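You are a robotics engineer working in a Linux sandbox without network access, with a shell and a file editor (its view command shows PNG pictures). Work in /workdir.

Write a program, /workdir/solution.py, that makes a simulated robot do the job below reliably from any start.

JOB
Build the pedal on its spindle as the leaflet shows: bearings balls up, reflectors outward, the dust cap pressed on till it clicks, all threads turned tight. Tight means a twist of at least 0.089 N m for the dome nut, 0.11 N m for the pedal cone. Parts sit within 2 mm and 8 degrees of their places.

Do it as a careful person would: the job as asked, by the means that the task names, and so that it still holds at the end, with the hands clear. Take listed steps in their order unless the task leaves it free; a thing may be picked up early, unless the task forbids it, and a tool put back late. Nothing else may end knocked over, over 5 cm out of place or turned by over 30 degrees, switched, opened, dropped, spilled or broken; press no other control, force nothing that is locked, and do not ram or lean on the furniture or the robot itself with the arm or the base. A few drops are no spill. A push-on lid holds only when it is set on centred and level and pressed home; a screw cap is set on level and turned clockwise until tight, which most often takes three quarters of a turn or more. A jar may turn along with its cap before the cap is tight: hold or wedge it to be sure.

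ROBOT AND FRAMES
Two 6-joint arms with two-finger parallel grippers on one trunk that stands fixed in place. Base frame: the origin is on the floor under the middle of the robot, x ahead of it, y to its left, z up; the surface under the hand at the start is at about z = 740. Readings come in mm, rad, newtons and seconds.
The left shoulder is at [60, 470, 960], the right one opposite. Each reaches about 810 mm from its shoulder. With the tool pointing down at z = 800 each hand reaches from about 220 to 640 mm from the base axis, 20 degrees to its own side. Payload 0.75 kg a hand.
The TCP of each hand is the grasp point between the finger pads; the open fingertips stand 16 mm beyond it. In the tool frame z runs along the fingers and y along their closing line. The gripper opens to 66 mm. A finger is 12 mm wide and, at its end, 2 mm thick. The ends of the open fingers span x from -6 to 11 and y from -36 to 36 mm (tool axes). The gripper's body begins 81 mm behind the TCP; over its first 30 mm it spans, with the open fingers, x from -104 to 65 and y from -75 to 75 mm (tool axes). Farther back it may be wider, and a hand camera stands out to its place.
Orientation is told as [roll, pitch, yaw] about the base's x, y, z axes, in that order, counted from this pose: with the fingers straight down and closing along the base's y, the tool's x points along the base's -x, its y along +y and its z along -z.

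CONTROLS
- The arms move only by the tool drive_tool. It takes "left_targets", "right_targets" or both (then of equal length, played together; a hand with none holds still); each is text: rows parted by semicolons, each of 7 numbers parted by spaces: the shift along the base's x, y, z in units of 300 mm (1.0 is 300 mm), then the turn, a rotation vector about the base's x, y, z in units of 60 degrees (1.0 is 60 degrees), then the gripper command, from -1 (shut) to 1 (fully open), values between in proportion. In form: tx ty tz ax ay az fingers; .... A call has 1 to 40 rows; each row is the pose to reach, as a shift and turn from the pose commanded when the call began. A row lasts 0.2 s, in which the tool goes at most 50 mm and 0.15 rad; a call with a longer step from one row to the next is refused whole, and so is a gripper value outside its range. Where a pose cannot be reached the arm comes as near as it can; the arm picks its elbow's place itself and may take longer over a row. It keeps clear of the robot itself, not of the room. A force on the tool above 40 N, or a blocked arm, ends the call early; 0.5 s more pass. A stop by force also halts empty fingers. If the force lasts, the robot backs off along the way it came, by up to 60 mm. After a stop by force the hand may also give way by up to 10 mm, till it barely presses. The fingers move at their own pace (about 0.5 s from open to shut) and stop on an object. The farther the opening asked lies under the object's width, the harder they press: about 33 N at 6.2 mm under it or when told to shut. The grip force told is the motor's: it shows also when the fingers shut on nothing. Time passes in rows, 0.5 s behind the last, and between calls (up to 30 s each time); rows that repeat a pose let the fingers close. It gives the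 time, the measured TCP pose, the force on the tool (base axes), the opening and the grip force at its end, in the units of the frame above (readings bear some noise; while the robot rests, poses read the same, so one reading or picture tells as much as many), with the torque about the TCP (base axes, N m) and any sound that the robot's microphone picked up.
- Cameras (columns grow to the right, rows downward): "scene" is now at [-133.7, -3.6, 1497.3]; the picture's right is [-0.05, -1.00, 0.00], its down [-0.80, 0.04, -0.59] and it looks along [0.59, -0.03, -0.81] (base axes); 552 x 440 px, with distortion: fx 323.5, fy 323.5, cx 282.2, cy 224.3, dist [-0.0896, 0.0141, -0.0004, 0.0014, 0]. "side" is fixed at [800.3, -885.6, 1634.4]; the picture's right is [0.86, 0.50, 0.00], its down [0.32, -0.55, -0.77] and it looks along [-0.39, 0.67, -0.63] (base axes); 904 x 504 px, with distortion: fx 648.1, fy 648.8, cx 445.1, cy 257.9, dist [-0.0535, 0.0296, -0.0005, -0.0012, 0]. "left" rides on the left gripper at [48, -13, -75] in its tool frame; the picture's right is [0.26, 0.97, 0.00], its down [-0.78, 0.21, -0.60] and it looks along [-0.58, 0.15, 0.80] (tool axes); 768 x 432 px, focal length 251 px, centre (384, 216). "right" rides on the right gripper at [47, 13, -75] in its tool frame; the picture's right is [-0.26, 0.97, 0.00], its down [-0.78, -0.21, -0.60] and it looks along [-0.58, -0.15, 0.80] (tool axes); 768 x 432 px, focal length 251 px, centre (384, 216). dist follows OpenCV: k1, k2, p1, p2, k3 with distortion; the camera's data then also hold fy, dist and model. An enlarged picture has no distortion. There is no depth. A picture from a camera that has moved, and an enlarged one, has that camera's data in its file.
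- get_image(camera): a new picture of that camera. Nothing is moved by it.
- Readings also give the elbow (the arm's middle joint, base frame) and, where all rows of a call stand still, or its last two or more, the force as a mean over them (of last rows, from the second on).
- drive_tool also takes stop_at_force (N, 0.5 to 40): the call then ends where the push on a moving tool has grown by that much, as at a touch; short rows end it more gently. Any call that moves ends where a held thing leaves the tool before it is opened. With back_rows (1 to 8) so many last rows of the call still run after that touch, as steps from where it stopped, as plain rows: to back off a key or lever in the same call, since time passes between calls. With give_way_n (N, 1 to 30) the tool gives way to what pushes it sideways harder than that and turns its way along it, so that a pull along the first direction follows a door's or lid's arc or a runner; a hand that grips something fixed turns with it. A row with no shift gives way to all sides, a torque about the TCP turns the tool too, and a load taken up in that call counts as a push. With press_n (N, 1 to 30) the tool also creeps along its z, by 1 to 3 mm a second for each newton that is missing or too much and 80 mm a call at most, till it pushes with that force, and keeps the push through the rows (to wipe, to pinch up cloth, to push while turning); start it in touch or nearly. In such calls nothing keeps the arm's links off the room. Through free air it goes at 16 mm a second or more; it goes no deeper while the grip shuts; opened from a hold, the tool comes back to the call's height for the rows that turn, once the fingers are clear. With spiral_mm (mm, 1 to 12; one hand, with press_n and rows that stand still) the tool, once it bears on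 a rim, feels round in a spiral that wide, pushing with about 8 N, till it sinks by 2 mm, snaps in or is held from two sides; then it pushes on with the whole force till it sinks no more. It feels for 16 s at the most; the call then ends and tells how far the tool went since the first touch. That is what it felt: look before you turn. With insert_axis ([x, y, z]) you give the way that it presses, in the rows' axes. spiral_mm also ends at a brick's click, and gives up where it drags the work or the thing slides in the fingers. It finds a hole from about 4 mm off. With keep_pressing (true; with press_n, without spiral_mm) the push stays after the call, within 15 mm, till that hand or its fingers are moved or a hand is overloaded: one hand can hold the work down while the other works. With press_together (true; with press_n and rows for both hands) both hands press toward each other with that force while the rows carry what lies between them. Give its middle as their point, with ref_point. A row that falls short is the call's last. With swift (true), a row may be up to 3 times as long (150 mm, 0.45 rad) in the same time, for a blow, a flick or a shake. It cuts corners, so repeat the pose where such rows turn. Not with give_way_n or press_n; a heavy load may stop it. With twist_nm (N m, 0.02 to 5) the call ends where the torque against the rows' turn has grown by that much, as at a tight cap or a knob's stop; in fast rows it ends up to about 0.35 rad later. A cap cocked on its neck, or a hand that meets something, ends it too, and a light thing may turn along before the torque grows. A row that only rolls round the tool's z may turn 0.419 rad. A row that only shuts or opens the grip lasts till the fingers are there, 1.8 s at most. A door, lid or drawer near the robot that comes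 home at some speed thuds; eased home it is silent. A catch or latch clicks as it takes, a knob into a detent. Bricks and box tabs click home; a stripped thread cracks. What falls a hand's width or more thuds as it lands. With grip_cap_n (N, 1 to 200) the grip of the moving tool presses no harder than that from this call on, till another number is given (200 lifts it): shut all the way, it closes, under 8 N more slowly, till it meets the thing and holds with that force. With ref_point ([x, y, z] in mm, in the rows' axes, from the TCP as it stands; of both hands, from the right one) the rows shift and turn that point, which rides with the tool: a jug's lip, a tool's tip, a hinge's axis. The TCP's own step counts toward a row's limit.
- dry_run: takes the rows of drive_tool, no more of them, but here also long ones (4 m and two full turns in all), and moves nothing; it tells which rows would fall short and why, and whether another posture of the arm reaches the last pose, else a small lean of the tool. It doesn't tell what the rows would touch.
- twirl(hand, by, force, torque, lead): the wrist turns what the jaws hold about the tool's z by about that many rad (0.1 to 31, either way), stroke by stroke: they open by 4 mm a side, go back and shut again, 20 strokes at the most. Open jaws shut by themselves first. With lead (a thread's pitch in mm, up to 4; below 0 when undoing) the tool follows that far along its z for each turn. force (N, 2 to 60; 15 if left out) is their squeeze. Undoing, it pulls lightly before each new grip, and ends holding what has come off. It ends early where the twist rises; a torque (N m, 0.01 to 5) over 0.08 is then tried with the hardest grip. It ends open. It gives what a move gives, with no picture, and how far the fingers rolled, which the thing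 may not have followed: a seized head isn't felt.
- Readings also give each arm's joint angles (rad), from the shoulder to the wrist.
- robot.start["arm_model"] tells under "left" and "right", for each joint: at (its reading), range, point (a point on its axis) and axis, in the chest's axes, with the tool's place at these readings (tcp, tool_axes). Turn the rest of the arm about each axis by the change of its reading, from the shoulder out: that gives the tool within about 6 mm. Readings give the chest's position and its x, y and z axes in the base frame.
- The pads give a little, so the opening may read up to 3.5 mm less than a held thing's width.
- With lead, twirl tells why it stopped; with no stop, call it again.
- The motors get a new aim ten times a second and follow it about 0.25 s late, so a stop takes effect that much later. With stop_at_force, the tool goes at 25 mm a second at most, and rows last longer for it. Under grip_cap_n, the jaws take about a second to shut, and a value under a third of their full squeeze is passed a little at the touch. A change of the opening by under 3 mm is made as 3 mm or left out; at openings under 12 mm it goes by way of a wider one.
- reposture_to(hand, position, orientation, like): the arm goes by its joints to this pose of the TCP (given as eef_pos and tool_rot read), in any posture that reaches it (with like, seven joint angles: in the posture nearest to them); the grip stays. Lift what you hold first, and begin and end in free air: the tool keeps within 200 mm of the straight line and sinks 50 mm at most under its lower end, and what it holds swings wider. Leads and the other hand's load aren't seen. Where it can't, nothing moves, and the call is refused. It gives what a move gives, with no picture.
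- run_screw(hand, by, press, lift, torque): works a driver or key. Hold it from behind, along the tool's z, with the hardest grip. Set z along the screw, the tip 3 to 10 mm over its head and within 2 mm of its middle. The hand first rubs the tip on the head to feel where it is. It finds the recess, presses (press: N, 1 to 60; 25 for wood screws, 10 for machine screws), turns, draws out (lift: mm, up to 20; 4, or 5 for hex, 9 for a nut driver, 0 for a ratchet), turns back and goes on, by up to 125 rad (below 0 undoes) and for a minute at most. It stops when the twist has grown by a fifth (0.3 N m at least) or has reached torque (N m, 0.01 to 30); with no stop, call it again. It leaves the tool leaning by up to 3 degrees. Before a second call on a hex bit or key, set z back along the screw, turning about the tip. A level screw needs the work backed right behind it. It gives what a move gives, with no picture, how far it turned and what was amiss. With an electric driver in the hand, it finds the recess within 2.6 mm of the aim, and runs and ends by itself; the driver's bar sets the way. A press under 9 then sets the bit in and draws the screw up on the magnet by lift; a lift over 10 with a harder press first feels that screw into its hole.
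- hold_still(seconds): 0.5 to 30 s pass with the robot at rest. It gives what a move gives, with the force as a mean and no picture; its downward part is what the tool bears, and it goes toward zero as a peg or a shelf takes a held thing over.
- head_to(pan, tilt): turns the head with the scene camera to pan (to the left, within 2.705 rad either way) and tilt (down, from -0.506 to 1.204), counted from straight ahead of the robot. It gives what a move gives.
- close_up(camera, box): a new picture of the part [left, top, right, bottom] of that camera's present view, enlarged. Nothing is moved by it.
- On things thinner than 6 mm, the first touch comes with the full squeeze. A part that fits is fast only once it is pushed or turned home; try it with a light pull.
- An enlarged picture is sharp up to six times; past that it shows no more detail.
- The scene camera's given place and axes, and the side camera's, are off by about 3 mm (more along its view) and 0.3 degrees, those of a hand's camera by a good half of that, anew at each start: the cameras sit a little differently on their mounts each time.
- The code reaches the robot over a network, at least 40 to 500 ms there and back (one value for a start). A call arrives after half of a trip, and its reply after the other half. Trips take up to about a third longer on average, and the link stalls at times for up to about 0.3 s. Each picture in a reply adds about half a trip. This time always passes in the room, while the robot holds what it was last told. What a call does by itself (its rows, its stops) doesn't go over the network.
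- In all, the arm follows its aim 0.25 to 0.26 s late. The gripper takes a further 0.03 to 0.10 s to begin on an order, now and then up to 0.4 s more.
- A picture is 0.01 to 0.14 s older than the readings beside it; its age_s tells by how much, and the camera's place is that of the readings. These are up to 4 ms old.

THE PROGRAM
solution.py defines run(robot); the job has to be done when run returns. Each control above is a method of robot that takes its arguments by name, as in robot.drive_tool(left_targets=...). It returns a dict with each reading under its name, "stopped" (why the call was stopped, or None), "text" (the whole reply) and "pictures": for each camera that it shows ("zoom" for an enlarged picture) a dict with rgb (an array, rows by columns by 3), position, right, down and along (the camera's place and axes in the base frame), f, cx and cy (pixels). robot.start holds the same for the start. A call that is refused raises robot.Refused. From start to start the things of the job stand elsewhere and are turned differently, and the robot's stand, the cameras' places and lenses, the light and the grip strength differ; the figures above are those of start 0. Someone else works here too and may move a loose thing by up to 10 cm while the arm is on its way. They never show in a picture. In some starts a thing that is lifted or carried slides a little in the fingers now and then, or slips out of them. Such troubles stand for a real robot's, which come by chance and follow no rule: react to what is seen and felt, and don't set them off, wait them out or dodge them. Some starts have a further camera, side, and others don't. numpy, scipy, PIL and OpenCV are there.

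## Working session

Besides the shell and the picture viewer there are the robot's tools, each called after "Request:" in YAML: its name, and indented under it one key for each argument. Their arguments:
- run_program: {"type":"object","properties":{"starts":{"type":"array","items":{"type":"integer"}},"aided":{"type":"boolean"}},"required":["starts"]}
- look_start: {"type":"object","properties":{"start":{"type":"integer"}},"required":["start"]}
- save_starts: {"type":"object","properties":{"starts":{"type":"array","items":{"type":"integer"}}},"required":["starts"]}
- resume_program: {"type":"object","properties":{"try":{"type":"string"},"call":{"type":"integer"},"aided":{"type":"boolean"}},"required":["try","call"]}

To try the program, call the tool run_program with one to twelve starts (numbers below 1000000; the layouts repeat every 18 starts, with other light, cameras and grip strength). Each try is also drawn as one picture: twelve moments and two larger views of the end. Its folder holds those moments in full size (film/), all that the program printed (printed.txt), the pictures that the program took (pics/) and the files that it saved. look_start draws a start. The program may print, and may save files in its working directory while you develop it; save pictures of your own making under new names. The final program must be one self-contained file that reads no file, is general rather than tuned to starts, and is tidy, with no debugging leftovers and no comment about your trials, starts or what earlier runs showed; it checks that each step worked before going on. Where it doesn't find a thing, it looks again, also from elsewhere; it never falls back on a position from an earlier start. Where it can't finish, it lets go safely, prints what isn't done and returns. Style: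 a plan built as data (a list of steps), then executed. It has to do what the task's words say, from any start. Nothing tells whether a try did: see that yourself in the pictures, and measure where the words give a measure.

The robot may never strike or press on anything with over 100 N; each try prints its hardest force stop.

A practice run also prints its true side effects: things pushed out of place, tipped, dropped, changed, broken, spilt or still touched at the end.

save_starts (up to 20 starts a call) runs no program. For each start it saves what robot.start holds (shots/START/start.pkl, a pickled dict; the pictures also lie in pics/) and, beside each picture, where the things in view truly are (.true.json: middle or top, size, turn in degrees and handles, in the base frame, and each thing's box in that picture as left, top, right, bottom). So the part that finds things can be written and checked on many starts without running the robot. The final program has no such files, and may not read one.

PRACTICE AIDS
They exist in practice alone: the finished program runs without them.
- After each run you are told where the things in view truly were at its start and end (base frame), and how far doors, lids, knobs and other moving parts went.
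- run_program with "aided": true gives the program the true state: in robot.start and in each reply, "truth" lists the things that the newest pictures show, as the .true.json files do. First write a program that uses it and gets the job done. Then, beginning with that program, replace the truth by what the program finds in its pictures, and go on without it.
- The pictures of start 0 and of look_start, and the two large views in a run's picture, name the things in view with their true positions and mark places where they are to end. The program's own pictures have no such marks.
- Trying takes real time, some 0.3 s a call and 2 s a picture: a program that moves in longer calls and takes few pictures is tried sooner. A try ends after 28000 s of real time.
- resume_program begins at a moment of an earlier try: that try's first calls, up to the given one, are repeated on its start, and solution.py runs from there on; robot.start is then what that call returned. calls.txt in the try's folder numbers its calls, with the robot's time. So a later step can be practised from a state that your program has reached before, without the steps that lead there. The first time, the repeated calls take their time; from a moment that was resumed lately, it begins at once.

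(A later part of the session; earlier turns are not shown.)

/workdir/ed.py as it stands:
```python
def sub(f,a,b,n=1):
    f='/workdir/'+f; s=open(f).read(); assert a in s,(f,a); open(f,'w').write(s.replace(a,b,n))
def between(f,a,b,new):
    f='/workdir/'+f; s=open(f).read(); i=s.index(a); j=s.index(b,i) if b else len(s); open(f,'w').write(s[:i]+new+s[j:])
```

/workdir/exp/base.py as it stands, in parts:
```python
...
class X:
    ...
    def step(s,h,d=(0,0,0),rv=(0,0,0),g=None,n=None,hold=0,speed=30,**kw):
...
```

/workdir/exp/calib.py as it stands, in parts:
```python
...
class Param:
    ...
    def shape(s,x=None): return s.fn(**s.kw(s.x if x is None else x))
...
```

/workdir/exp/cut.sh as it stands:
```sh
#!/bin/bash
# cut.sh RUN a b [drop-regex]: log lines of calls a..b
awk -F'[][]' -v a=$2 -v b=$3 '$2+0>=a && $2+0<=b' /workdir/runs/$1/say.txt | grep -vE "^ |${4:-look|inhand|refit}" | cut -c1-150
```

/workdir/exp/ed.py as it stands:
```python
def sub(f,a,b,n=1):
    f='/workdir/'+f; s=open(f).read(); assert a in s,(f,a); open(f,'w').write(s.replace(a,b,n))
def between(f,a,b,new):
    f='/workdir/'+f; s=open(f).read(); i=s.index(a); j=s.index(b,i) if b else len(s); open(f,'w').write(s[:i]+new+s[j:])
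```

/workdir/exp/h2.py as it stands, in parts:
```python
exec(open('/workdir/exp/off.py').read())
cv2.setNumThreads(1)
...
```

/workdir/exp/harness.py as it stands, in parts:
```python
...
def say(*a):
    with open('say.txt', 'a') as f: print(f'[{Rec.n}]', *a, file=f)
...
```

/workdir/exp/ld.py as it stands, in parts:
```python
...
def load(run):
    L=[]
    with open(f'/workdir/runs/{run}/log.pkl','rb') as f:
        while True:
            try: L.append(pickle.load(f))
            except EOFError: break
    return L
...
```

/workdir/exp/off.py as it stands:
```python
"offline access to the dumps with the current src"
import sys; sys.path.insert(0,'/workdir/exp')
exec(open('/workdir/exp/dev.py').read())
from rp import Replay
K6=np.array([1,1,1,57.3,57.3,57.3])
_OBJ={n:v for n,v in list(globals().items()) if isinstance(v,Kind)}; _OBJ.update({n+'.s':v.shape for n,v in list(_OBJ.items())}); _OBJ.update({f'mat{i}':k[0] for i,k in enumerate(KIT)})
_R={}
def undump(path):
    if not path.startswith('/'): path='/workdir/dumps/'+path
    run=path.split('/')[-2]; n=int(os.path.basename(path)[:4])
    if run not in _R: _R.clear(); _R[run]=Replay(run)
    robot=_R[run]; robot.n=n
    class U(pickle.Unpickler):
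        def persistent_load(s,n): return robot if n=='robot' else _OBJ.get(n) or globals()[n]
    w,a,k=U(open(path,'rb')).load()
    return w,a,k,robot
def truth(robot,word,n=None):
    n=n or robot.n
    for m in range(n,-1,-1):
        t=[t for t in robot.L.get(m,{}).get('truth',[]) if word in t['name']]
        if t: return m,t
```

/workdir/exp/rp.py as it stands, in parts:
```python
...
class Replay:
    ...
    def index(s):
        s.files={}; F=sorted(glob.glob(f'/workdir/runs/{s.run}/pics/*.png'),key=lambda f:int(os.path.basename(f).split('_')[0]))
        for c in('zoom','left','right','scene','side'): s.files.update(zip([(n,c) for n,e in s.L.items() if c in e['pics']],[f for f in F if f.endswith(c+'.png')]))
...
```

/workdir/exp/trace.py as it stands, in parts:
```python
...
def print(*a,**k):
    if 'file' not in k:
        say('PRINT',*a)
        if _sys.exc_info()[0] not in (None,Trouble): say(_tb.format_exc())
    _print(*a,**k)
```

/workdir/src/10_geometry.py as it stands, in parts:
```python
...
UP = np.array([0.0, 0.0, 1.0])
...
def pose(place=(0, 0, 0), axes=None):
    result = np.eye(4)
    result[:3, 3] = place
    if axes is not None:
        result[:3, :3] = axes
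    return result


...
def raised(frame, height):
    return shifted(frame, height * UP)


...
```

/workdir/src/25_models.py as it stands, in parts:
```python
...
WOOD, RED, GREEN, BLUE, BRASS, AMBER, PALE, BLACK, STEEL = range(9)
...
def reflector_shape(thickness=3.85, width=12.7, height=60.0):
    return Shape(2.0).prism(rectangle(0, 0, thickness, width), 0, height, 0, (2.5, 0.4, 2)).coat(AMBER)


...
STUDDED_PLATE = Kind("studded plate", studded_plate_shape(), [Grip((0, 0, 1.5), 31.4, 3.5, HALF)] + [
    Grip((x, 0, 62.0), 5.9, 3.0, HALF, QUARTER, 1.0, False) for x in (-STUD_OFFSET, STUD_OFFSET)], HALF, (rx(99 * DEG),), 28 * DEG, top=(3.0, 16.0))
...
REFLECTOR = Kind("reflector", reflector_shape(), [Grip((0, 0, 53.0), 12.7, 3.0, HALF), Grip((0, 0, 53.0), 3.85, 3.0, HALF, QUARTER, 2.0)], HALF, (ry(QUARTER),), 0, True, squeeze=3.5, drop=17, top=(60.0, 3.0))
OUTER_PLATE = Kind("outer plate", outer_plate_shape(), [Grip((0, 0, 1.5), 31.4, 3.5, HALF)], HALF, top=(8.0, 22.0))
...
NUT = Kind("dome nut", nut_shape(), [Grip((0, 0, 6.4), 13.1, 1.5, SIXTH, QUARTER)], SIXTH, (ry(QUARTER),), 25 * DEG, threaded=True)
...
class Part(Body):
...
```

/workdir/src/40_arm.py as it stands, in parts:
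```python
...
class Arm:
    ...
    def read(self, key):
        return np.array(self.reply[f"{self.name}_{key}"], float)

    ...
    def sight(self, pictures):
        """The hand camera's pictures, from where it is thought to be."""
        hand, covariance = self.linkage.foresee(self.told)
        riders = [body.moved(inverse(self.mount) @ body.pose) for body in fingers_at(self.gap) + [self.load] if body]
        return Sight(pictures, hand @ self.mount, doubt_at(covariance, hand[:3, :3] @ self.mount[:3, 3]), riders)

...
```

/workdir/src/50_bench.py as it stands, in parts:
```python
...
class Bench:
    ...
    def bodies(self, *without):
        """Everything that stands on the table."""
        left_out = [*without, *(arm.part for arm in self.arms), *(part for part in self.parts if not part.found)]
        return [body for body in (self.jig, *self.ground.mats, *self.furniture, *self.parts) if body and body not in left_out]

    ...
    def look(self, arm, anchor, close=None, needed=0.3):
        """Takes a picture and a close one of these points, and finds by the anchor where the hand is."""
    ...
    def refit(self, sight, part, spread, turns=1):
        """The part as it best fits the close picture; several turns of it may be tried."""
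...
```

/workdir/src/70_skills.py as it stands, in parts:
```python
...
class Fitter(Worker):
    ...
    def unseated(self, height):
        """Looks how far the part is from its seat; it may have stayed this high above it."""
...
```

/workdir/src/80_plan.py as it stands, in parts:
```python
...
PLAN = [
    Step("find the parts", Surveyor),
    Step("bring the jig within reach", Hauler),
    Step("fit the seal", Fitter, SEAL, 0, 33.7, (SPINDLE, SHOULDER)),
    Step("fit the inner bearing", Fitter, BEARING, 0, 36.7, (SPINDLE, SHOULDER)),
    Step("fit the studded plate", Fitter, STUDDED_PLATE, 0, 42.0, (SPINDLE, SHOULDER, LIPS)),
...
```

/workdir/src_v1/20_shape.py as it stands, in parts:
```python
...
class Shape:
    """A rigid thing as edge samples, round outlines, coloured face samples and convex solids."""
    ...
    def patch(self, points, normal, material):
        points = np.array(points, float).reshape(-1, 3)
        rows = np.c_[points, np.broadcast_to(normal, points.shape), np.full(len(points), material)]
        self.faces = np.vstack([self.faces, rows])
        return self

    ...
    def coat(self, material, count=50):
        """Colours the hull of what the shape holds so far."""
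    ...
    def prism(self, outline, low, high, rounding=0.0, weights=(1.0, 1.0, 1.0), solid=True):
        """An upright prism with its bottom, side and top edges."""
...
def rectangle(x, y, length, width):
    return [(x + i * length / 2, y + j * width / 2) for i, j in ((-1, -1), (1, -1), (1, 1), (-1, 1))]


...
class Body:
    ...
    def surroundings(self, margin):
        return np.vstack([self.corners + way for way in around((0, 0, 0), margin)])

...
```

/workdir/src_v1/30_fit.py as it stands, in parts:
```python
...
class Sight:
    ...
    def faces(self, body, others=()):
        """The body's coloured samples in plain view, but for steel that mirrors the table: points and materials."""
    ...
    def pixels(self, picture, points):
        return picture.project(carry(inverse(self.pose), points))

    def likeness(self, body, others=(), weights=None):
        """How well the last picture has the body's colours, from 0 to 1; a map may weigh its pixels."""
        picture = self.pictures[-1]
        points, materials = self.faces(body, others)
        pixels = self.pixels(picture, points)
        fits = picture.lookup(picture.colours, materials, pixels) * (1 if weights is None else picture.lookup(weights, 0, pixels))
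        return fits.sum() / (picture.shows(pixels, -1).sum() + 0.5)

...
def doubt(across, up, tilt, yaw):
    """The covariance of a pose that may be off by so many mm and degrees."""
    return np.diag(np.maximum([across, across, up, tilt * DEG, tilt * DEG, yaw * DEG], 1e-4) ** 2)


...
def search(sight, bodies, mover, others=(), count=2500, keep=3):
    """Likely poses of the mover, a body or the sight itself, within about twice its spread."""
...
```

```bash
cd /workdir && for k in seal bearing studded barrel tread reflector outer washer dome cone dust; do for s in 1 2 3 4 5 7 11 13; do grep SEATED runs/039_start$s/say.txt | grep " $k " | head -7 | sed "s/^/$s /; s/SEATED//; s/TRUE//; s/ yaw.*//" | tr -s ' '; done; done | awk '{ if ($3+0>0.75 || $3=="inf") print }' | cut -c1-110
```

```text
1 [160] 0.8 from 3 seal 0.79 [-0.0 -0.5 0.7 0.3 -0.2 0.0] [0 0 36] tilt 0
2 [130] 1.2 from 1 seal 0.78 [-0.5 0.6 1.1 -0.1 -0.3 -0.0] [0 1 36] tilt 0
2 [152] 1.0 from 3 seal 0.85 [-0.3 0.1 1.0 0.3 0.0 -0.0] [0 0 36] tilt 0
3 [125] 1.2 from 3 seal 0.81 [-0.4 -0.1 1.2 0.0 -0.4 0.0] [-1 -1 36] tilt 0
5 [81] 0.9 from 1 seal 0.74 [-0.2 0.6 0.8 0.7 0.7 -0.0] [0 1 36] tilt 2
13 [130] 2.6 from 95 seal 0.43 [-0.7 1.0 -2.5 -0.2 0.1 -0.0] [1 0 113] tilt 25
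13 [143] 4.5 from 95 seal 0.40 [-0.8 -0.1 -4.5 -0.5 0.1 -0.0] [1 0 113] tilt 25
5 [1253] 5.8 from 7 bearing 0.74 [0.1 -0.3 5.8 0.9 0.4 -0.0] [0 0 119] tilt 12
7 [203] 2.2 from 3 bearing 0.81 [-0.3 -0.2 2.2 0.6 -0.5 -0.0] [0 -1 42] tilt 0
7 [226] 1.1 from 3 bearing 0.85 [-0.7 -0.8 -0.8 0.8 -0.5 -0.0] [0 0 40] tilt 0
7 [1307] 3.2 from 8 bearing 0.76 [-0.4 -0.3 3.2 1.5 -0.2 -0.0] [0 1 118] tilt 10
11 [1156] 2.4 from 8 bearing 0.72 [-0.6 -0.1 2.3 1.0 -0.3 -0.0] [0 1 118] tilt 9
11 [1172] 0.8 from 3 bearing 0.82 [0.2 0.2 -0.7 -0.0 -0.1 0.0] [0 1 117] tilt 1
7 [323] 0.8 from 1 studded plate 0.80 [-0.3 0.2 0.7 -0.0 -0.0 0.3] [0 0 83] tilt 0
1 [387] 0.9 from 0 barrel 0.81 [0.3 -0.3 0.9 -0.2 -0.3 -0.0] [0 0 78] tilt 0
3 [412] 0.8 from 0 barrel 0.82 [-0.1 -0.5 0.7 -0.0 -0.2 -0.0] [0 -1 78] tilt 0
5 [369] 0.8 from 1 barrel 0.81 [0.2 0.1 0.8 0.3 -0.0 -0.0] [0 -1 78] tilt 0
7 [383] 0.9 from 0 barrel 0.77 [-0.0 -0.6 0.8 -0.2 -0.2 0.0] [0 -1 78] tilt 0
1 [474] 1.1 from 0 tread block 0.82 [-0.6 0.8 0.9 -0.2 -0.3 -0.4] [-20 29 78] tilt 0
4 [467] 0.9 from 1 tread block 0.71 [-0.8 0.2 0.7 -0.0 -0.3 0.3] [-31 16 78] tilt 0
1 [545] 1.5 from 12 reflector 0.63 [0.3 -1.0 1.4 0.1 0.4 -2.7] [23 -34 81] tilt 0
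1 [641] 12.2 from 20 reflector 0.41 [0.4 -0.6 12.1 1.1 0.8 -0.5] [23 -35 81] tilt 0
1 [655] inf from 3 reflector 0.37 [0.1 0.3 -2.0 -0.6 -0.4 -1.1] [23 -33 81] tilt 0
1 [686] 1.8 from 60 reflector 0.59 [-0.1 1.3 -1.3 3.2 2.7 -2.1] [23 -33 82] tilt 1
1 [698] 16.3 from 60 reflector 0.57 [0.9 -1.0 16.3 -4.6 -1.5 -1.7] [23 -33 82] tilt 1
1 [701] 0.9 from 16 reflector 0.55 [0.2 0.5 -0.4 2.2 2.6 -2.8] [23 -33 82] tilt 1
3 [562] 1.0 from 11 reflector 0.64 [-0.4 0.1 -1.0 -0.9 1.1 0.3] [-42 -1 81] tilt 0
3 [580] 1.7 from 3 reflector 0.71 [-0.8 0.7 1.6 -0.7 0.4 0.6] [-42 -1 81] tilt 0
3 [936] 3.2 from 16 reflector 0.81 [-0.1 -0.1 3.2 0.2 -1.4 0.3] [40 -3 81] tilt 0
3 [955] 3.0 from 3 reflector 0.81 [-0.0 -0.1 3.0 0.2 -0.9 0.3] [40 -3 81] tilt 0
3 [969] 2.9 from 3 reflector 0.83 [-0.0 -0.1 2.9 0.3 -1.0 0.5] [40 -3 81] tilt 0
3 [981] 2.3 from 60 reflector 0.85 [-0.1 -0.1 2.2 1.3 -1.3 -3.0] [40 -3 81] tilt 0
4 [586] 2.3 from 13 reflector 0.84 [0.0 -0.1 2.3 2.2 0.3 -1.4] [-39 19 81] tilt 0
4 [598] 3.7 from 3 reflector 0.78 [-0.0 -0.0 3.7 0.6 0.5 -0.6] [-39 19 81] tilt 0
4 [610] 3.5 from 3 reflector 0.79 [-0.0 -0.1 3.5 1.1 0.4 -0.7] [-39 19 81] tilt 0
4 [622] 3.4 from 60 reflector 0.88 [-0.0 -0.0 3.4 0.2 -0.7 0.0] [-39 19 81] tilt 0
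4 [634] 3.3 from 60 reflector 0.87 [-0.0 -0.0 3.3 0.1 -0.7 0.2] [-39 19 81] tilt 0
4 [682] 2.3 from 12 reflector 0.56 [0.3 -0.8 -2.2 -0.4 0.1 0.5] [36 -19 81] tilt 0
5 [581] 3.1 from 11 reflector 0.84 [0.0 -0.0 3.1 0.3 -0.5 -0.0] [38 -16 81] tilt 0
5 [686] 1.3 from 11 reflector 0.64 [-0.2 -0.6 -1.2 0.0 0.2 -0.7] [-39 16 81] tilt 0
5 [700] 1.3 from 3 reflector 0.82 [-0.1 -1.1 -1.1 0.3 0.2 -0.6] [-39 15 81] tilt 0
7 [521] 8.0 from 11 reflector 0.57 [-0.1 -0.5 8.0 2.6 -1.9 0.9] [-10 -41 81] tilt 0
7 [535] 2.3 from 3 reflector 0.55 [0.4 -0.4 2.2 1.4 -1.1 0.8] [-11 -42 81] tilt 0
7 [546] 2.4 from 3 reflector 0.60 [-0.8 -0.5 -2.3 -0.3 0.5 0.9] [-11 -42 81] tilt 0
7 [558] 2.3 from 60 reflector 0.74 [-0.6 -0.8 -2.2 -0.0 0.9 1.5] [-11 -42 81] tilt 0
7 [570] 0.9 from 60 reflector 0.74 [-0.8 -1.3 -0.0 0.2 0.7 1.3] [-11 -42 81] tilt 0
7 [616] 2.6 from 11 reflector 0.91 [-0.1 -0.2 2.5 2.6 -2.0 0.4] [10 39 81] tilt 0
11 [474] 9.1 from 9 reflector 0.81 [-0.0 -0.1 9.1 1.4 -0.2 0.1] [41 -7 81] tilt 0
11 [490] 3.1 from 3 reflector 0.78 [0.0 0.1 3.1 -0.7 -0.2 0.1] [41 -6 81] tilt 0
11 [502] 3.1 from 3 reflector 0.78 [0.0 0.0 3.1 -0.8 -0.2 -0.1] [41 -6 81] tilt 0
1 [804] 0.9 from 4 washer 0.83 [-0.8 -0.4 0.7 -0.0 -0.7 0.0] [18 -26 115] tilt 0
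4 [794] 1.3 from 4 washer 0.75 [-0.7 -0.2 1.2 0.0 -0.3 0.0] [-30 13 115] tilt 0
4 [807] 1.4 from 3 washer 0.69 [-0.4 0.4 -1.3 -0.7 -0.5 -0.0] [-30 13 115] tilt 0
4 [848] 1.3 from 4 washer 0.73 [-1.0 -0.3 1.1 0.1 -0.5 0.0] [28 -15 115] tilt 0
5 [777] 2.0 from 4 washer 0.87 [-0.4 -0.9 1.9 0.5 -0.1 0.0] [29 -13 115] tilt 0
5 [839] 1.9 from 3 washer 0.89 [0.7 0.0 1.8 -0.1 0.1 -0.0] [-29 12 115] tilt 0
5 [855] 0.8 from 3 washer 0.64 [-0.1 1.0 0.5 0.1 -0.6 0.0] [-30 12 115] tilt 0
7 [751] 1.3 from 4 washer 0.85 [-0.7 -0.5 1.2 0.3 -0.4 0.0] [-8 -32 115] tilt 0
7 [762] 1.0 from 3 washer 0.85 [-0.6 -0.8 0.8 0.6 -0.6 -0.0] [-8 -32 115] tilt 0
7 [790] 1.1 from 3 washer 0.80 [-0.0 -0.3 -1.1 0.4 -0.1 0.0] [8 30 115] tilt 0
7 [808] 0.8 from 3 washer 0.81 [-0.3 -0.1 -0.8 0.1 0.2 -0.0] [8 30 115] tilt 0
11 [674] 0.9 from 4 washer 0.76 [-0.3 -0.0 -0.9 0.0 0.5 -0.0] [31 -5 115] tilt 0
1 [958] 0.8 from 0 dome nut 0.82 [-0.7 -0.7 0.5 0.2 -0.5 -4.4] [17 -27 123] tilt 0
3 [1340] 0.8 from 0 dome nut 0.79 [-0.7 -0.8 0.4 -0.1 0.1 14.4] [-33 1 122] tilt 0
5 [1194] 0.9 from 0 dome nut 0.82 [0.5 -0.6 0.8 -0.1 -0.3 36.6] [-29 12 123] tilt 0
7 [957] 1.1 from 0 dome nut 0.82 [-1.6 0.0 0.5 0.1 -0.7 8.8] [-9 -32 122] tilt 1
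11 [847] 0.9 from 0 dome nut 0.83 [0.3 1.3 0.4 -0.5 -0.3 13.7] [-31 7 122] tilt 0
5 [1607] 0.8 from 9 cone 0.69 [0.1 -0.1 0.8 -0.5 -0.4 0.0] [0 0 124] tilt 180
5 [1877] 1.3 from 9 cone 0.72 [-0.3 -0.5 1.1 -0.4 -2.5 -0.0] [0 0 124] tilt 180
3 [1707] 1.6 from 1 dust cap 0.87 [-0.4 0.1 1.6 0.1 -0.2 0.0] 
4 [1745] 1.3 from 1 dust cap 0.91 [0.4 0.6 1.3 0.0 -0.2 -0.0] 
7 [1432] 1.7 from 1 dust cap 0.90 [0.1 0.2 1.7 -0.2 0.3 0.0] 
11 [1376] 1.3 from 1 dust cap 0.88 [-0.1 0.4 1.2 -0.1 0.0 0.0] 
```

```bash
cd /workdir && python3 - <<'EOF'
import re,collections
out=collections.defaultdict(list)
for s in (1,2,3,4,5,7,11,13):
    L=open(f'runs/039_start{s}/say.txt').read().split('\n')
    for i,l in enumerate(L):
        if 'NOTE pushed' in l:
            z=float(l.split('[')[2].split()[2]); push=re.search(r'push (-?\d+)',L[i-1]); 
            nx=next((m for m in L[i:] if 'SEATED' in m),'')
            name=re.search(r'from \d+ ([a-z ]+) \d',nx).group(1)
            tz=re.search(r'TRUE \[\S+ \S+ (\d+)\] tilt (\d+)',nx)
            out[name].append(f"{s}:{-z:.1f}/{push.group(1) if push else '?'}N/{tz.group(1) if tz else ''}")
for k,v in out.items(): print(k,' '.join(v))
EOF
ls runs/039_start4/ov/0598* runs/039_start7/ov/0535* runs/039_start1/ov/0655* runs/039_start3/ov/0955*; python3 - <<'EOF'
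import cv2,numpy as np
fs=['039_start4/ov/0598_r','039_start7/ov/0535_r','039_start1/ov/0655_r','039_start3/ov/0955_r','039_start1/ov/0701_r','039_start5/ov/0700_r']
ims=[(255*(cv2.imread(f'/workdir/runs/{f}.jpg')[:,170:620]/255.)**0.65).astype(np.uint8) for f in fs]
cv2.imwrite('/workdir/v/m.png',np.vstack([np.hstack(ims[:3]),np.hstack(ims[3:])]))
EOF
```

```text
seal 1:0.3/21N/36 2:0.0/19N/36 3:0.9/18N/36
bearing 1:0.1/24N/40 2:-0.0/27N/40 3:0.4/20N/40 4:-0.4/19N/40 5:-0.5/27N/40 5:0.1/14N/117 7:2.1/27N/42 7:0.2/27N/40 7:0.2/9N/118 11:-0.8/18N/40 11:-0.7/9N/117
tread block 1:-1.7/9N/78
reflector 1:-0.3/12N/81 1:-0.1/9N/81 1:1.4/27N/82 3:1.3/27N/81 3:0.1/12N/81 3:-0.2/8N/81 4:-1.4/7N/81 4:-0.8/6N/81 4:0.6/10N/81 4:0.7/13N/81 5:-0.5/8N/81 5:0.5/18N/81 7:-0.7/12N/81 7:-0.5/8N/81 7:-0.5/8N/81 7:-0.7/9N/81 11:-1.2/8N/81 11:-1.4/11N/81
dust cap 3:0.5/13N/ 4:0.0/15N/ 7:0.2/6N/ 11:-0.2/15N/
washer 4:-0.3/10N/115 4:-0.5/8N/115 5:-0.4/8N/115 5:-0.5/6N/115 7:-0.0/9N/115 7:1.4/27N/115
runs/039_start1/ov/0655_r.jpg
runs/039_start1/ov/0655_w.jpg
runs/039_start3/ov/0955_r.jpg
runs/039_start3/ov/0955_w.jpg
runs/039_start4/ov/0598_r.jpg
runs/039_start4/ov/0598_w.jpg
runs/039_start7/ov/0535_r.jpg
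runs/039_start7/ov/0535_w.jpg
```

View /workdir/v/m.png

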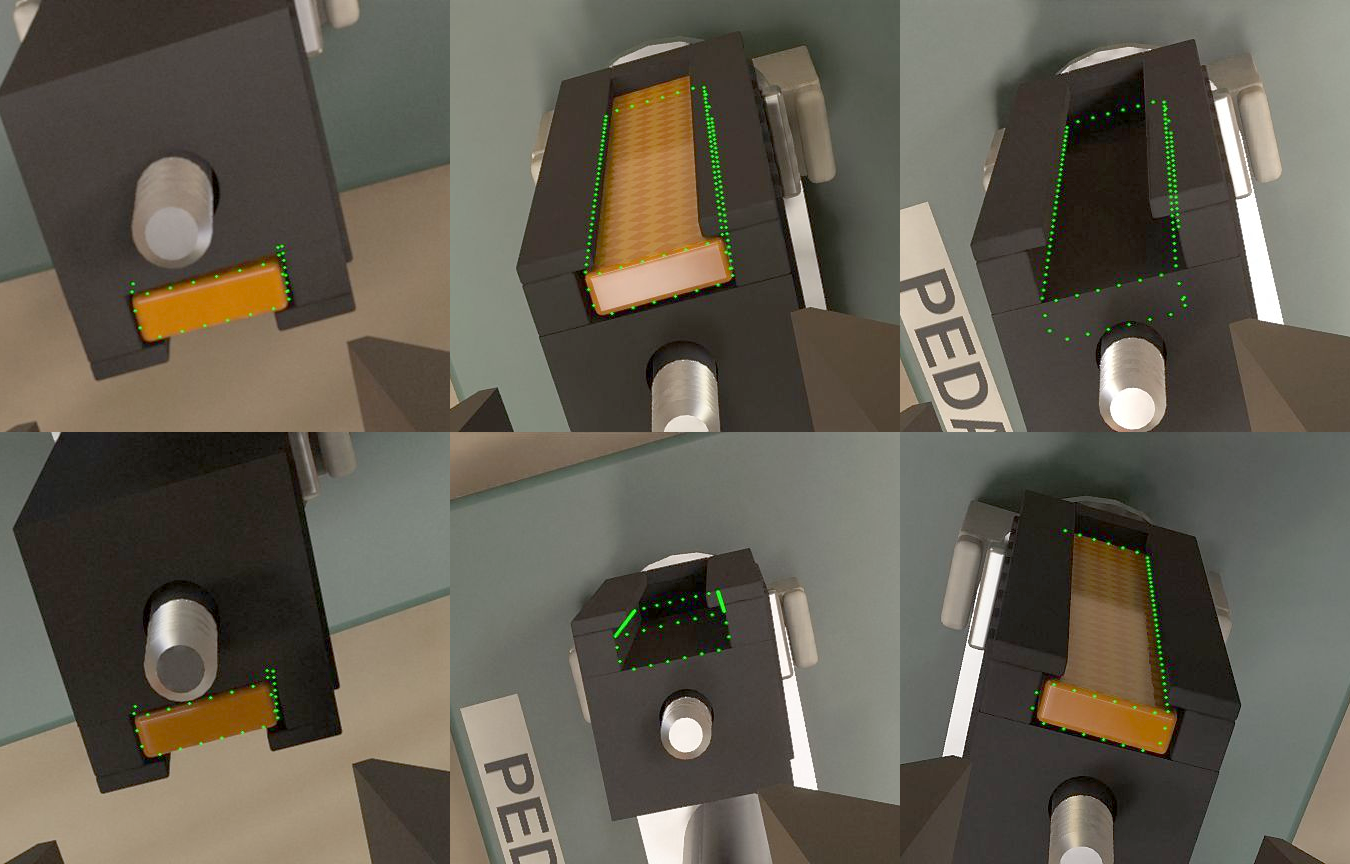

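```bash
cd /workdir && python3 - <<'EOF'
from ed import *
f='src/25_models.py'
sub(f,"""    return Shape(2.0).prism(rectangle(0, 0, thickness, width), 0, height, 0, (2.5, 0.4, 2)).coat(AMBER)
""","""    shape, across = Shape(2.0).prism(rectangle(0, 0, thickness, width), 0, height, 0, (2.5, 0.4, 2)).coat(AMBER), range(-4, 5, 2)
    return shape.patch([(0, y, 0) for y in across], -UP, AMBER).patch([(0, y, height) for y in across], UP, AMBER)
""")
EOF
cat > exp/h3.py <<'EOF'
exec(open('/workdir/exp/off.py').read())
cv2.setNumThreads(1)
rows=[]
def probe(b,sight,part,seat,levels):
    fits=[]
    for level in levels:
        part.pose=raised(seat,level); fits.append(b.refit(sight,part,doubt(0.5,1.5,2,4),4 if part.kind is NUT else 1))
    f=max(fits,key=lambda x:x.support)
    return f.support,sight.likeness(f,b.bodies(part)),(f.pose-seat)[2,3],fits[0].support,(fits[0].pose-seat)[2,3]
for s in sys.argv[1:]:
    for f in sorted(glob.glob(f'/workdir/dumps/039_start{s}/*unseated.pkl')):
        w,a,k,r=undump(f); N=r.n; b=w.bench; part=w.part
        try: sight=b.look(w.arm,b.jig,part.surroundings(10))
        except Exception as e: print(e); continue
        rows.append((s,N,part.name,1,*probe(b,sight,part,w.seat,(0,3))))
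        i=[t.title for t in PLAN].index(w.step.title)
        if i<len(PLAN)-1:
            part.pose,part.seat=w.seat,w.site
            nx=next(t for t in PLAN[i+1:]+[PLAN[-1]] if abs(t.x-w.step.x)<12 or part.kind in(STUDDED_PLATE,OUTER_PLATE) or t is PLAN[-1])
            p2=Part(nx.kind.shape,b.jig.pose@nx.seat,name=nx.kind.name,kind=nx.kind)
            rows.append((s,N,p2.name,0,*probe(b,sight,p2,b.jig.pose@nx.seat,(0,3))))
pickle.dump(rows,open(f'/workdir/cache/h3_{sys.argv[1]}.pkl','wb'))
EOF
export OPENBLAS_NUM_THREADS=1; (python3 exp/h3.py 1 2 3 4 > /tmp/a.txt 2>&1 &  python3 exp/h3.py 5 7 11 13 > /tmp/b.txt 2>&1; wait);  cat /tmp/a.txt /tmp/b.txt | tail; cat > exp/h3p.py <<'EOF'
import pickle
R=pickle.load(open('/workdir/cache/h3_1.pkl','rb'))+pickle.load(open('/workdir/cache/h3_5.pkl','rb'))
for k in dict.fromkeys(r[2] for r in R):
    for p in (1,0): print(k,p,' '.join(f'{r[4]*100:.0f}/{r[5]*100:.0f}' for r in sorted(R,key=lambda r:r[4]) if r[2]==k and r[3]==p))
print([f'{r[0]}:{r[4]:.2f}@{r[6]:.1f} {r[7]:.2f}@{r[8]:.1f}' for r in R if r[2]=='reflector' and r[3]])
EOF
python3 exp/h3p.py
```

```text
seal 1 38/6 42/0 44/8 75/91 75/87 77/92 78/88 79/92 80/81 81/70 85/90
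seal 0 
bearing 1 71/80 72/81 73/80 76/66 76/89 79/57 81/74 81/67 81/61 82/61 83/74 83/63 83/63 85/60 86/48 87/73 87/57
bearing 0 18/0 19/0 20/0 23/0 30/0 32/3 33/3 38/0 55/14 68/5 73/6
studded plate 1 77/86 78/84 80/76 81/90 82/84 86/79
studded plate 0 14/58 20/36 24/51 24/39 25/39 27/53 28/53 29/56
barrel 1 78/67 78/83 81/79 81/41 82/68 82/90
barrel 0 24/29 26/84 27/53 36/32 47/90 75/0
outer plate 1 83/91 84/93 84/93 86/93 87/92 89/86
outer plate 0 25/54 25/65 26/65 33/81 35/82 35/72
tread block 1 71/85 73/85 73/93 73/94 75/83 75/94 76/87 77/87 79/77 80/94 82/94 84/92 85/94
tread block 0 
reflector 1 46/0 49/0 49/0 60/0 62/0 79/68 80/86 80/76 80/74 80/63 81/75 81/15 81/15 81/76 83/90 83/89 83/89 83/61 83/1 84/11 84/83 84/65 85/79 85/71 85/72 85/78 85/76 86/81 87/66 87/4 87/8 87/72 87/61 88/57 88/67 88/59 88/13 88/0 88/80 89/4 89/82 90/7 92/73 92/81 93/63 93/66 93/68
reflector 0 29/0 38/0 39/0 45/0 46/0 46/0 46/0 49/0 50/0 50/0 58/1 60/0 80/0
washer 1 64/86 69/71 73/90 74/85 75/74 76/76 78/85 79/90 79/93 80/93 81/86 81/87 82/84 83/73 85/93 85/93 88/83 89/86
washer 0 14/66 16/15 17/20 17/24 18/88 18/47 18/72 19/53 19/46 20/46 20/41 21/19 22/47 22/53 22/60 22/24 23/89 23/62 23/65 23/79 24/48 24/61 24/20 24/73 25/83 25/42 25/23 26/93 26/66 26/82 26/65 27/43 27/67 27/93 27/91 27/85 28/47 28/93 28/43 29/62 29/90 29/89 29/88 29/63 30/93 31/88 31/45 33/46 34/80 34/87 35/79 39/82 40/83
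dome nut 1 78/91 79/90 81/93 82/92 82/88 83/92 83/91 84/90 84/92 84/89 86/91 87/88
dome nut 0 14/23 17/39 18/10 19/31 21/8 23/33 24/17 24/23 27/31 27/32 28/25 29/24 29/27 30/9 30/11 31/43 32/6 35/16
dust cap 1 87/93 88/94 89/94 90/94 90/91 91/93 92/93 92/93 94/93
dust cap 0 2/0 6/5 7/22 14/63 14/36 14/59 17/79 18/63 20/55 20/77 21/77 26/1 27/0 35/0 36/0 36/0 47/59 47/5
cone 1 68/92 70/92 72/91 73/92 74/93 74/91
cone 0 32/61 39/66 42/60 44/58 58/73 61/68 65/76 71/81 74/60
['1:0.92@-0.7 0.92@-0.7', '1:0.92@-1.8 0.92@-1.8', '1:0.49@-0.5 0.49@-0.5', '1:0.46@2.0 0.45@-1.6', '1:0.62@-1.7 0.62@-1.7', '1:0.60@-1.5 0.60@-1.5', '1:0.49@-0.5 0.49@-0.5', '3:0.87@-1.2 0.87@-1.2', '3:0.87@1.5 0.86@-0.8', '3:0.83@3.2 0.79@1.1', '3:0.83@3.1 0.80@0.8', '3:0.83@3.0 0.79@0.9', '3:0.85@2.3 0.85@-0.0', '3:0.85@0.1 0.85@0.1', '3:0.83@0.1 0.83@0.1', '4:0.85@2.3 0.84@0.1', '4:0.80@3.7 0.74@-0.1', '4:0.80@3.5 0.74@-0.7', '4:0.89@3.4 0.87@1.1', '4:0.88@3.3 0.87@1.0', '4:0.80@3.7 0.79@0.6', '4:0.85@-0.1 0.85@-0.1', '4:0.84@-1.6 0.84@-1.6', '4:0.86@-1.6 0.86@-1.6', '5:0.85@3.1 0.78@0.7', '5:0.79@-0.4 0.79@-0.4', '5:0.88@-0.4 0.88@-0.4', '5:0.84@-0.5 0.84@-0.5', '7:0.87@-1.1 0.87@-1.1', '7:0.88@-1.7 0.88@-1.7', '7:0.88@-1.6 0.88@-1.6', '7:0.93@-1.7 0.93@-1.7', '7:0.93@-1.6 0.93@-1.6', '7:0.93@-1.7 0.93@-1.7', '7:0.90@2.4 0.89@-0.4', '7:0.88@-0.8 0.88@-0.8', '7:0.87@-0.8 0.87@-0.8', '7:0.87@2.3 0.86@-0.2', '7:0.88@2.4 0.86@-0.2', '7:0.89@-0.5 0.89@-0.5', '11:0.81@-0.6 0.81@-0.6', '11:0.81@-0.7 0.81@-0.7', '11:0.80@3.2 0.75@1.5', '11:0.81@3.2 0.76@1.5', '11:0.84@-0.1 0.84@-0.1', '11:0.83@-0.1 0.83@-0.1', '11:0.81@-0.4 0.81@-0.4']
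```

```bash
cd /workdir && cat > /tmp/t.py <<'EOF'
exec(open('/workdir/exp/off.py').read())
for s in (1,3,4,5,7,11):
    seen=set()
    for f in sorted(glob.glob(f'/workdir/dumps/039_start{s}/*unseated.pkl')):
        w,a,k,r=undump(f); N=r.n; b=w.bench; part=w.part
        if part.kind is not REFLECTOR or (w.step.title,a[0]>30) in seen: continue
        seen.add((w.step.title,a[0]>30))
        sight=b.look(w.arm,b.jig,part.surroundings(10)); part.pose=w.seat; f=b.refit(sight,part,doubt(0.5,1.5,2,4))
        p=sight.pictures[-1]
        features = p.light @ np.float32([[1 / 3, 1, 0], [1 / 3, -1, 1], [1 / 3, 0, -1]]) - np.float32([5.05, 0.15, 0.25])
        wood = features[np.all(abs(features) < (0.7, 0.15, 0.14), axis=2)]
        features -= np.median(np.vstack([wood[::9], np.zeros((500, 3))]), axis=0)
        P,m=sight.faces(f,b.bodies(part)); px=np.int32(sight.pixels(p,P)); F=features[px[:,1],px[:,0]]; top=P[:,2]>P[:,2].max()-0.5
        print(s,N,round(sight.likeness(f,b.bodies(part)),2),np.median(F[top],0),np.median(F[~top],0) if (~top).sum()>3 else '')
EOF
python3 /tmp/t.py
```

```text
1 543 0.81 [-0.78  0.45  1.32] [-0.39  0.26  0.39]
1 639 0.0 [-1.35 -0.07 -0.12] 
1 684 0.0 [-1.49 -0.04 -0.17] 
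3 560 0.72 [-0.76  0.44  1.07] [-0.69  0.17  0.39]
3 934 0.89 [-0.85  0.44  0.96] 
3 979 0.76 [-0.03  0.32  0.36] 
4 584 0.71 [-0.28  0.43  1.31] 
4 620 0.82 [-0.29  0.43  1.21] 
4 680 0.79 [-0.36  0.43  1.07] [-0.26  0.24  0.37]
5 579 0.78 [-0.5   0.4   0.65] 
5 684 0.67 [-0.62  0.43  1.07] [-0.7   0.18  0.26]
7 519 0.61 [ 0.04  0.13 -0.03] [-0.55  0.31  0.44]
7 556 0.66 [ 0.17  0.14 -0.03] [-0.6   0.32  0.56]
7 614 0.0 [ 0.07  0.12 -0.05] 
7 649 0.08 [0.01 0.18 0.02] 
11 417 0.75 [0.11 0.32 0.41] 
11 472 0.15 [ 0.45  0.07 -0.05] 
11 512 0.11 [ 0.33  0.13 -0.  ] 
```

```bash
cd /workdir && exp/cut.sh 039_start13 60 132 'look|refit' | cut -c1-130; ls runs/039_start13/ov/01[01]*_h.jpg
```

```text
[60]   travel [369 22 839] miss [1 -2 -1 0 -0 -0] cpu 0.0
[61]   inhand mount 0.92 [-0.2 -0.9 2.5 0.0 0.0 -0.0] at [46.4 -14.1 -73.3]
[63]   glide [-1.2 0.5 -1.5 0.0 0.1 0.2] F [-14 16 3] 29.0
[64]   settle 0 [-1.4 -0.3 -3.3 -0.1 0.3 0.2]
[65]   glide [0.3 -0.5 1.9 -0.1 -0.1 0.0] F [-2 5 4] 29.0
[68]   settle 2 [-0.1 0.2 -0.1 -0.2 0.2 0.2]
[69]   fingers 12.2 -> 21.4 22.3N [-0.1 -0.0 0.1 -0.0 -0.0 -0.1]
[70]   glide [2.6 2.3 0.2 0.1 0.6 0.8] F [23 -15 -5] 20.8 push -4 z 26.4
[71]   fingers 29.2 -> 29.4 0.0N [-2.0 -0.2 0.1 -0.0 0.2 -0.2]
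[72]   glide [0.6 -0.0 -0.6 0.1 0.2 0.1] F [-2 2 -8] 29.4
[73]   travel [300 480 1010] miss [0 0 -2 0 0 0] cpu 0.0
[74]   bands [0.6 -5.8 5.1 0.2 0.7 1.1 1.1 1.1 1.2 -0.9 0.1 1.0]
[77] TRACK [7 6 -0] [0 0 0] [0 0 0] jig at [318 -8] -137 [([318.0, -9.0], -137.0)] [0.66, 0.69, 0.66]
[78]   bands [0.6 -5.8 5.1 0.2 0.7 1.1 1.1 1.1 1.2 -0.9 0.1 1.0]
[78] ===== 2 fit the seal real 154 cpu 27
[78] PLAN seal: right w24.0 pitch30 pick lean30 az106 put lean30 az28 at [318 -8 774] final=True cost 4.5 cpu 0.6
[79]   bands [-0.5 -4.5 -0.6 -0.4 0.7 -1.4 0.9 0.5 1.8 -0.1 -0.0 -0.8]
[80]   travel [380 -185 829] miss [-1 1 1 0 -0 0] cpu 0.0
[83]   glide [0.3 -1.0 -0.3 -0.2 0.2 -0.0] F [-8 -6 5] 32.0
[85]   settle 0 [-0.1 -0.1 -1.9 -0.1 0.2 -0.0]
[86]   glide [0.7 0.7 -1.0 -0.1 -0.1 -0.0] F [-8 -6 6] 32.0
[90]   settle 2 [0.0 -0.6 -0.7 0.1 0.3 0.2]
[91]   fingers 15.0 -> 23.1 18.2N [-0.1 0.3 0.2 0.1 0.0 -0.1]
[92]   glide [0.4 0.0 0.4 0.0 -0.2 0.2] F [-2 -1 -8] 23.1
[93]   inhand seal 0.69 [-0.7 -0.0 0.1 -1.8 1.3 0.1] at [7.4 -0.0 14.2]
[94]   travel [317 -8 907] miss [1 -1 1 0 -0 -0] cpu 0.2
[96]   inhand seal 0.69 [-0.1 0.0 0.2 -0.5 -0.2 0.0] at [7.4 0.0 14.4]
[96]   >> off seat [-2.2 1.5 116.4 0.8 0.1 0.4] gates [95.3, 81.8] TRUE [-1 1 151] tilt 1 yaw -30
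[97]   glide [-0.1 1.2 1.6 0.2 0.1 0.1] F [-2 -5 3] 23.1
[98]   settle 1 [-0.1 0.8 1.0 0.1 0.2 0.3]
[100]   inhand seal 0.70 [-0.0 -0.0 0.1 -0.0 -0.2 0.0] at [7.3 -0.0 14.5]
[100]   >> off seat [0.3 -0.1 97.1 0.3 -0.6 -0.3] gates [95.3, 81.8] TRUE [0 0 132] tilt 1 yaw -31
[100]   settle 0 [-0.1 0.5 1.2 -0.0 0.5 0.3]
[104]   inhand seal 0.72 [-0.0 -0.1 -0.2 0.7 -0.5 -0.0] at [7.3 -0.1 14.3]
[104]   >> off seat [-0.3 0.3 90.9 -0.3 -1.3 -0.6] gates [95.3, 81.8] TRUE [1 0 126] tilt 1 yaw -31
[105]   glide [-0.0 -0.3 -2.9 0.0 0.1 0.1] F [-1 1 8] 23.1
[109]   settle 4 [0.2 -0.0 0.1 0.1 -0.2 -0.0]
[111]   inhand seal 0.69 [0.0 0.0 -0.1 0.2 0.1 -0.0] at [7.3 -0.0 14.2]
[111]   >> off seat [0.3 0.8 84.7 0.0 0.1 0.0] gates [95.3, 81.8] TRUE [1 1 120] tilt 0 yaw -30
[111]   settle 0 [-0.1 -0.3 0.1 0.3 -0.2 -0.0]
[115]   inhand seal 0.66 [0.0 -0.0 0.0 -0.1 0.7 0.0] at [7.3 -0.1 14.2]
[115]   >> off seat [0.2 0.3 79.4 -0.6 0.9 -0.1] gates [95.3, 81.8] TRUE [1 0 114] tilt 1 yaw -30
[116]   glide [-1.0 -1.1 -7.5 -0.4 0.6 -0.3] F [-2 -3 18] 23.1 push 2 z 109.6
[117]   glide [0.5 0.5 5.6 0.2 -0.6 0.2] F [0 -5 -16] 22.8
[119]   inhand seal 0.14 [-1.6 0.0 -1.0 -1.4 1.1 0.1] at [5.7 -0.0 13.2]
[119]   inhand seal 0.29 [-1.0 -0.5 -2.0 1.1 6.1 -0.1] at [6.2 -0.6 12.2]
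[119] TROUBLE the seal does not sit right in the fingers
[119] PRINT fit the seal: the seal does not sit right in the fingers
[119] RECOVER 1 TRUE [1 0 113] tilt 25 yaw -28
[120]   fingers 32.0 -> 31.7 0.2N [-0.7 0.3 -0.3 -0.1 0.1 -0.0]
[121]   glide [-0.2 -0.8 -0.3 -0.0 -0.2 -0.1] F [6 13 -4] 31.7
[122]   travel [300 -480 1010] miss [-2 0 1 0 0 -0] cpu 0.0
[123]   bands [-0.2 -4.2 -0.1 0.7 -1.7 -2.0 0.8 1.5 1.9 0.7 1.1 -1.7]
[126] TRACK [0 0 0] [0 0 0] [0 0 0] jig at [318 -8] -137 [([318.0, -9.0], -137.0)] [0.63, 0.5, 0.67]
[127]   bands [-0.2 -4.2 -0.1 0.7 -1.7 -2.0 0.8 1.5 1.9 0.7 1.1 -1.7]
[128]   travel [317 -8 909] miss [1 1 1 0 -0 0] cpu 0.0
[130]   SEATED 2.6 from 95 seal 0.43 [-0.7 1.0 -2.5 -0.2 0.1 -0.0] TRUE [1 0 113] tilt 25 yaw -28
[131]   glide [0.3 1.2 -0.8 -0.2 0.2 0.2] F [7 13 -3] 31.7
runs/039_start13/ov/0100_h.jpg
runs/039_start13/ov/0104_h.jpg
runs/039_start13/ov/0111_h.jpg
runs/039_start13/ov/0115_h.jpg
runs/039_start13/ov/0119_h.jpg
```

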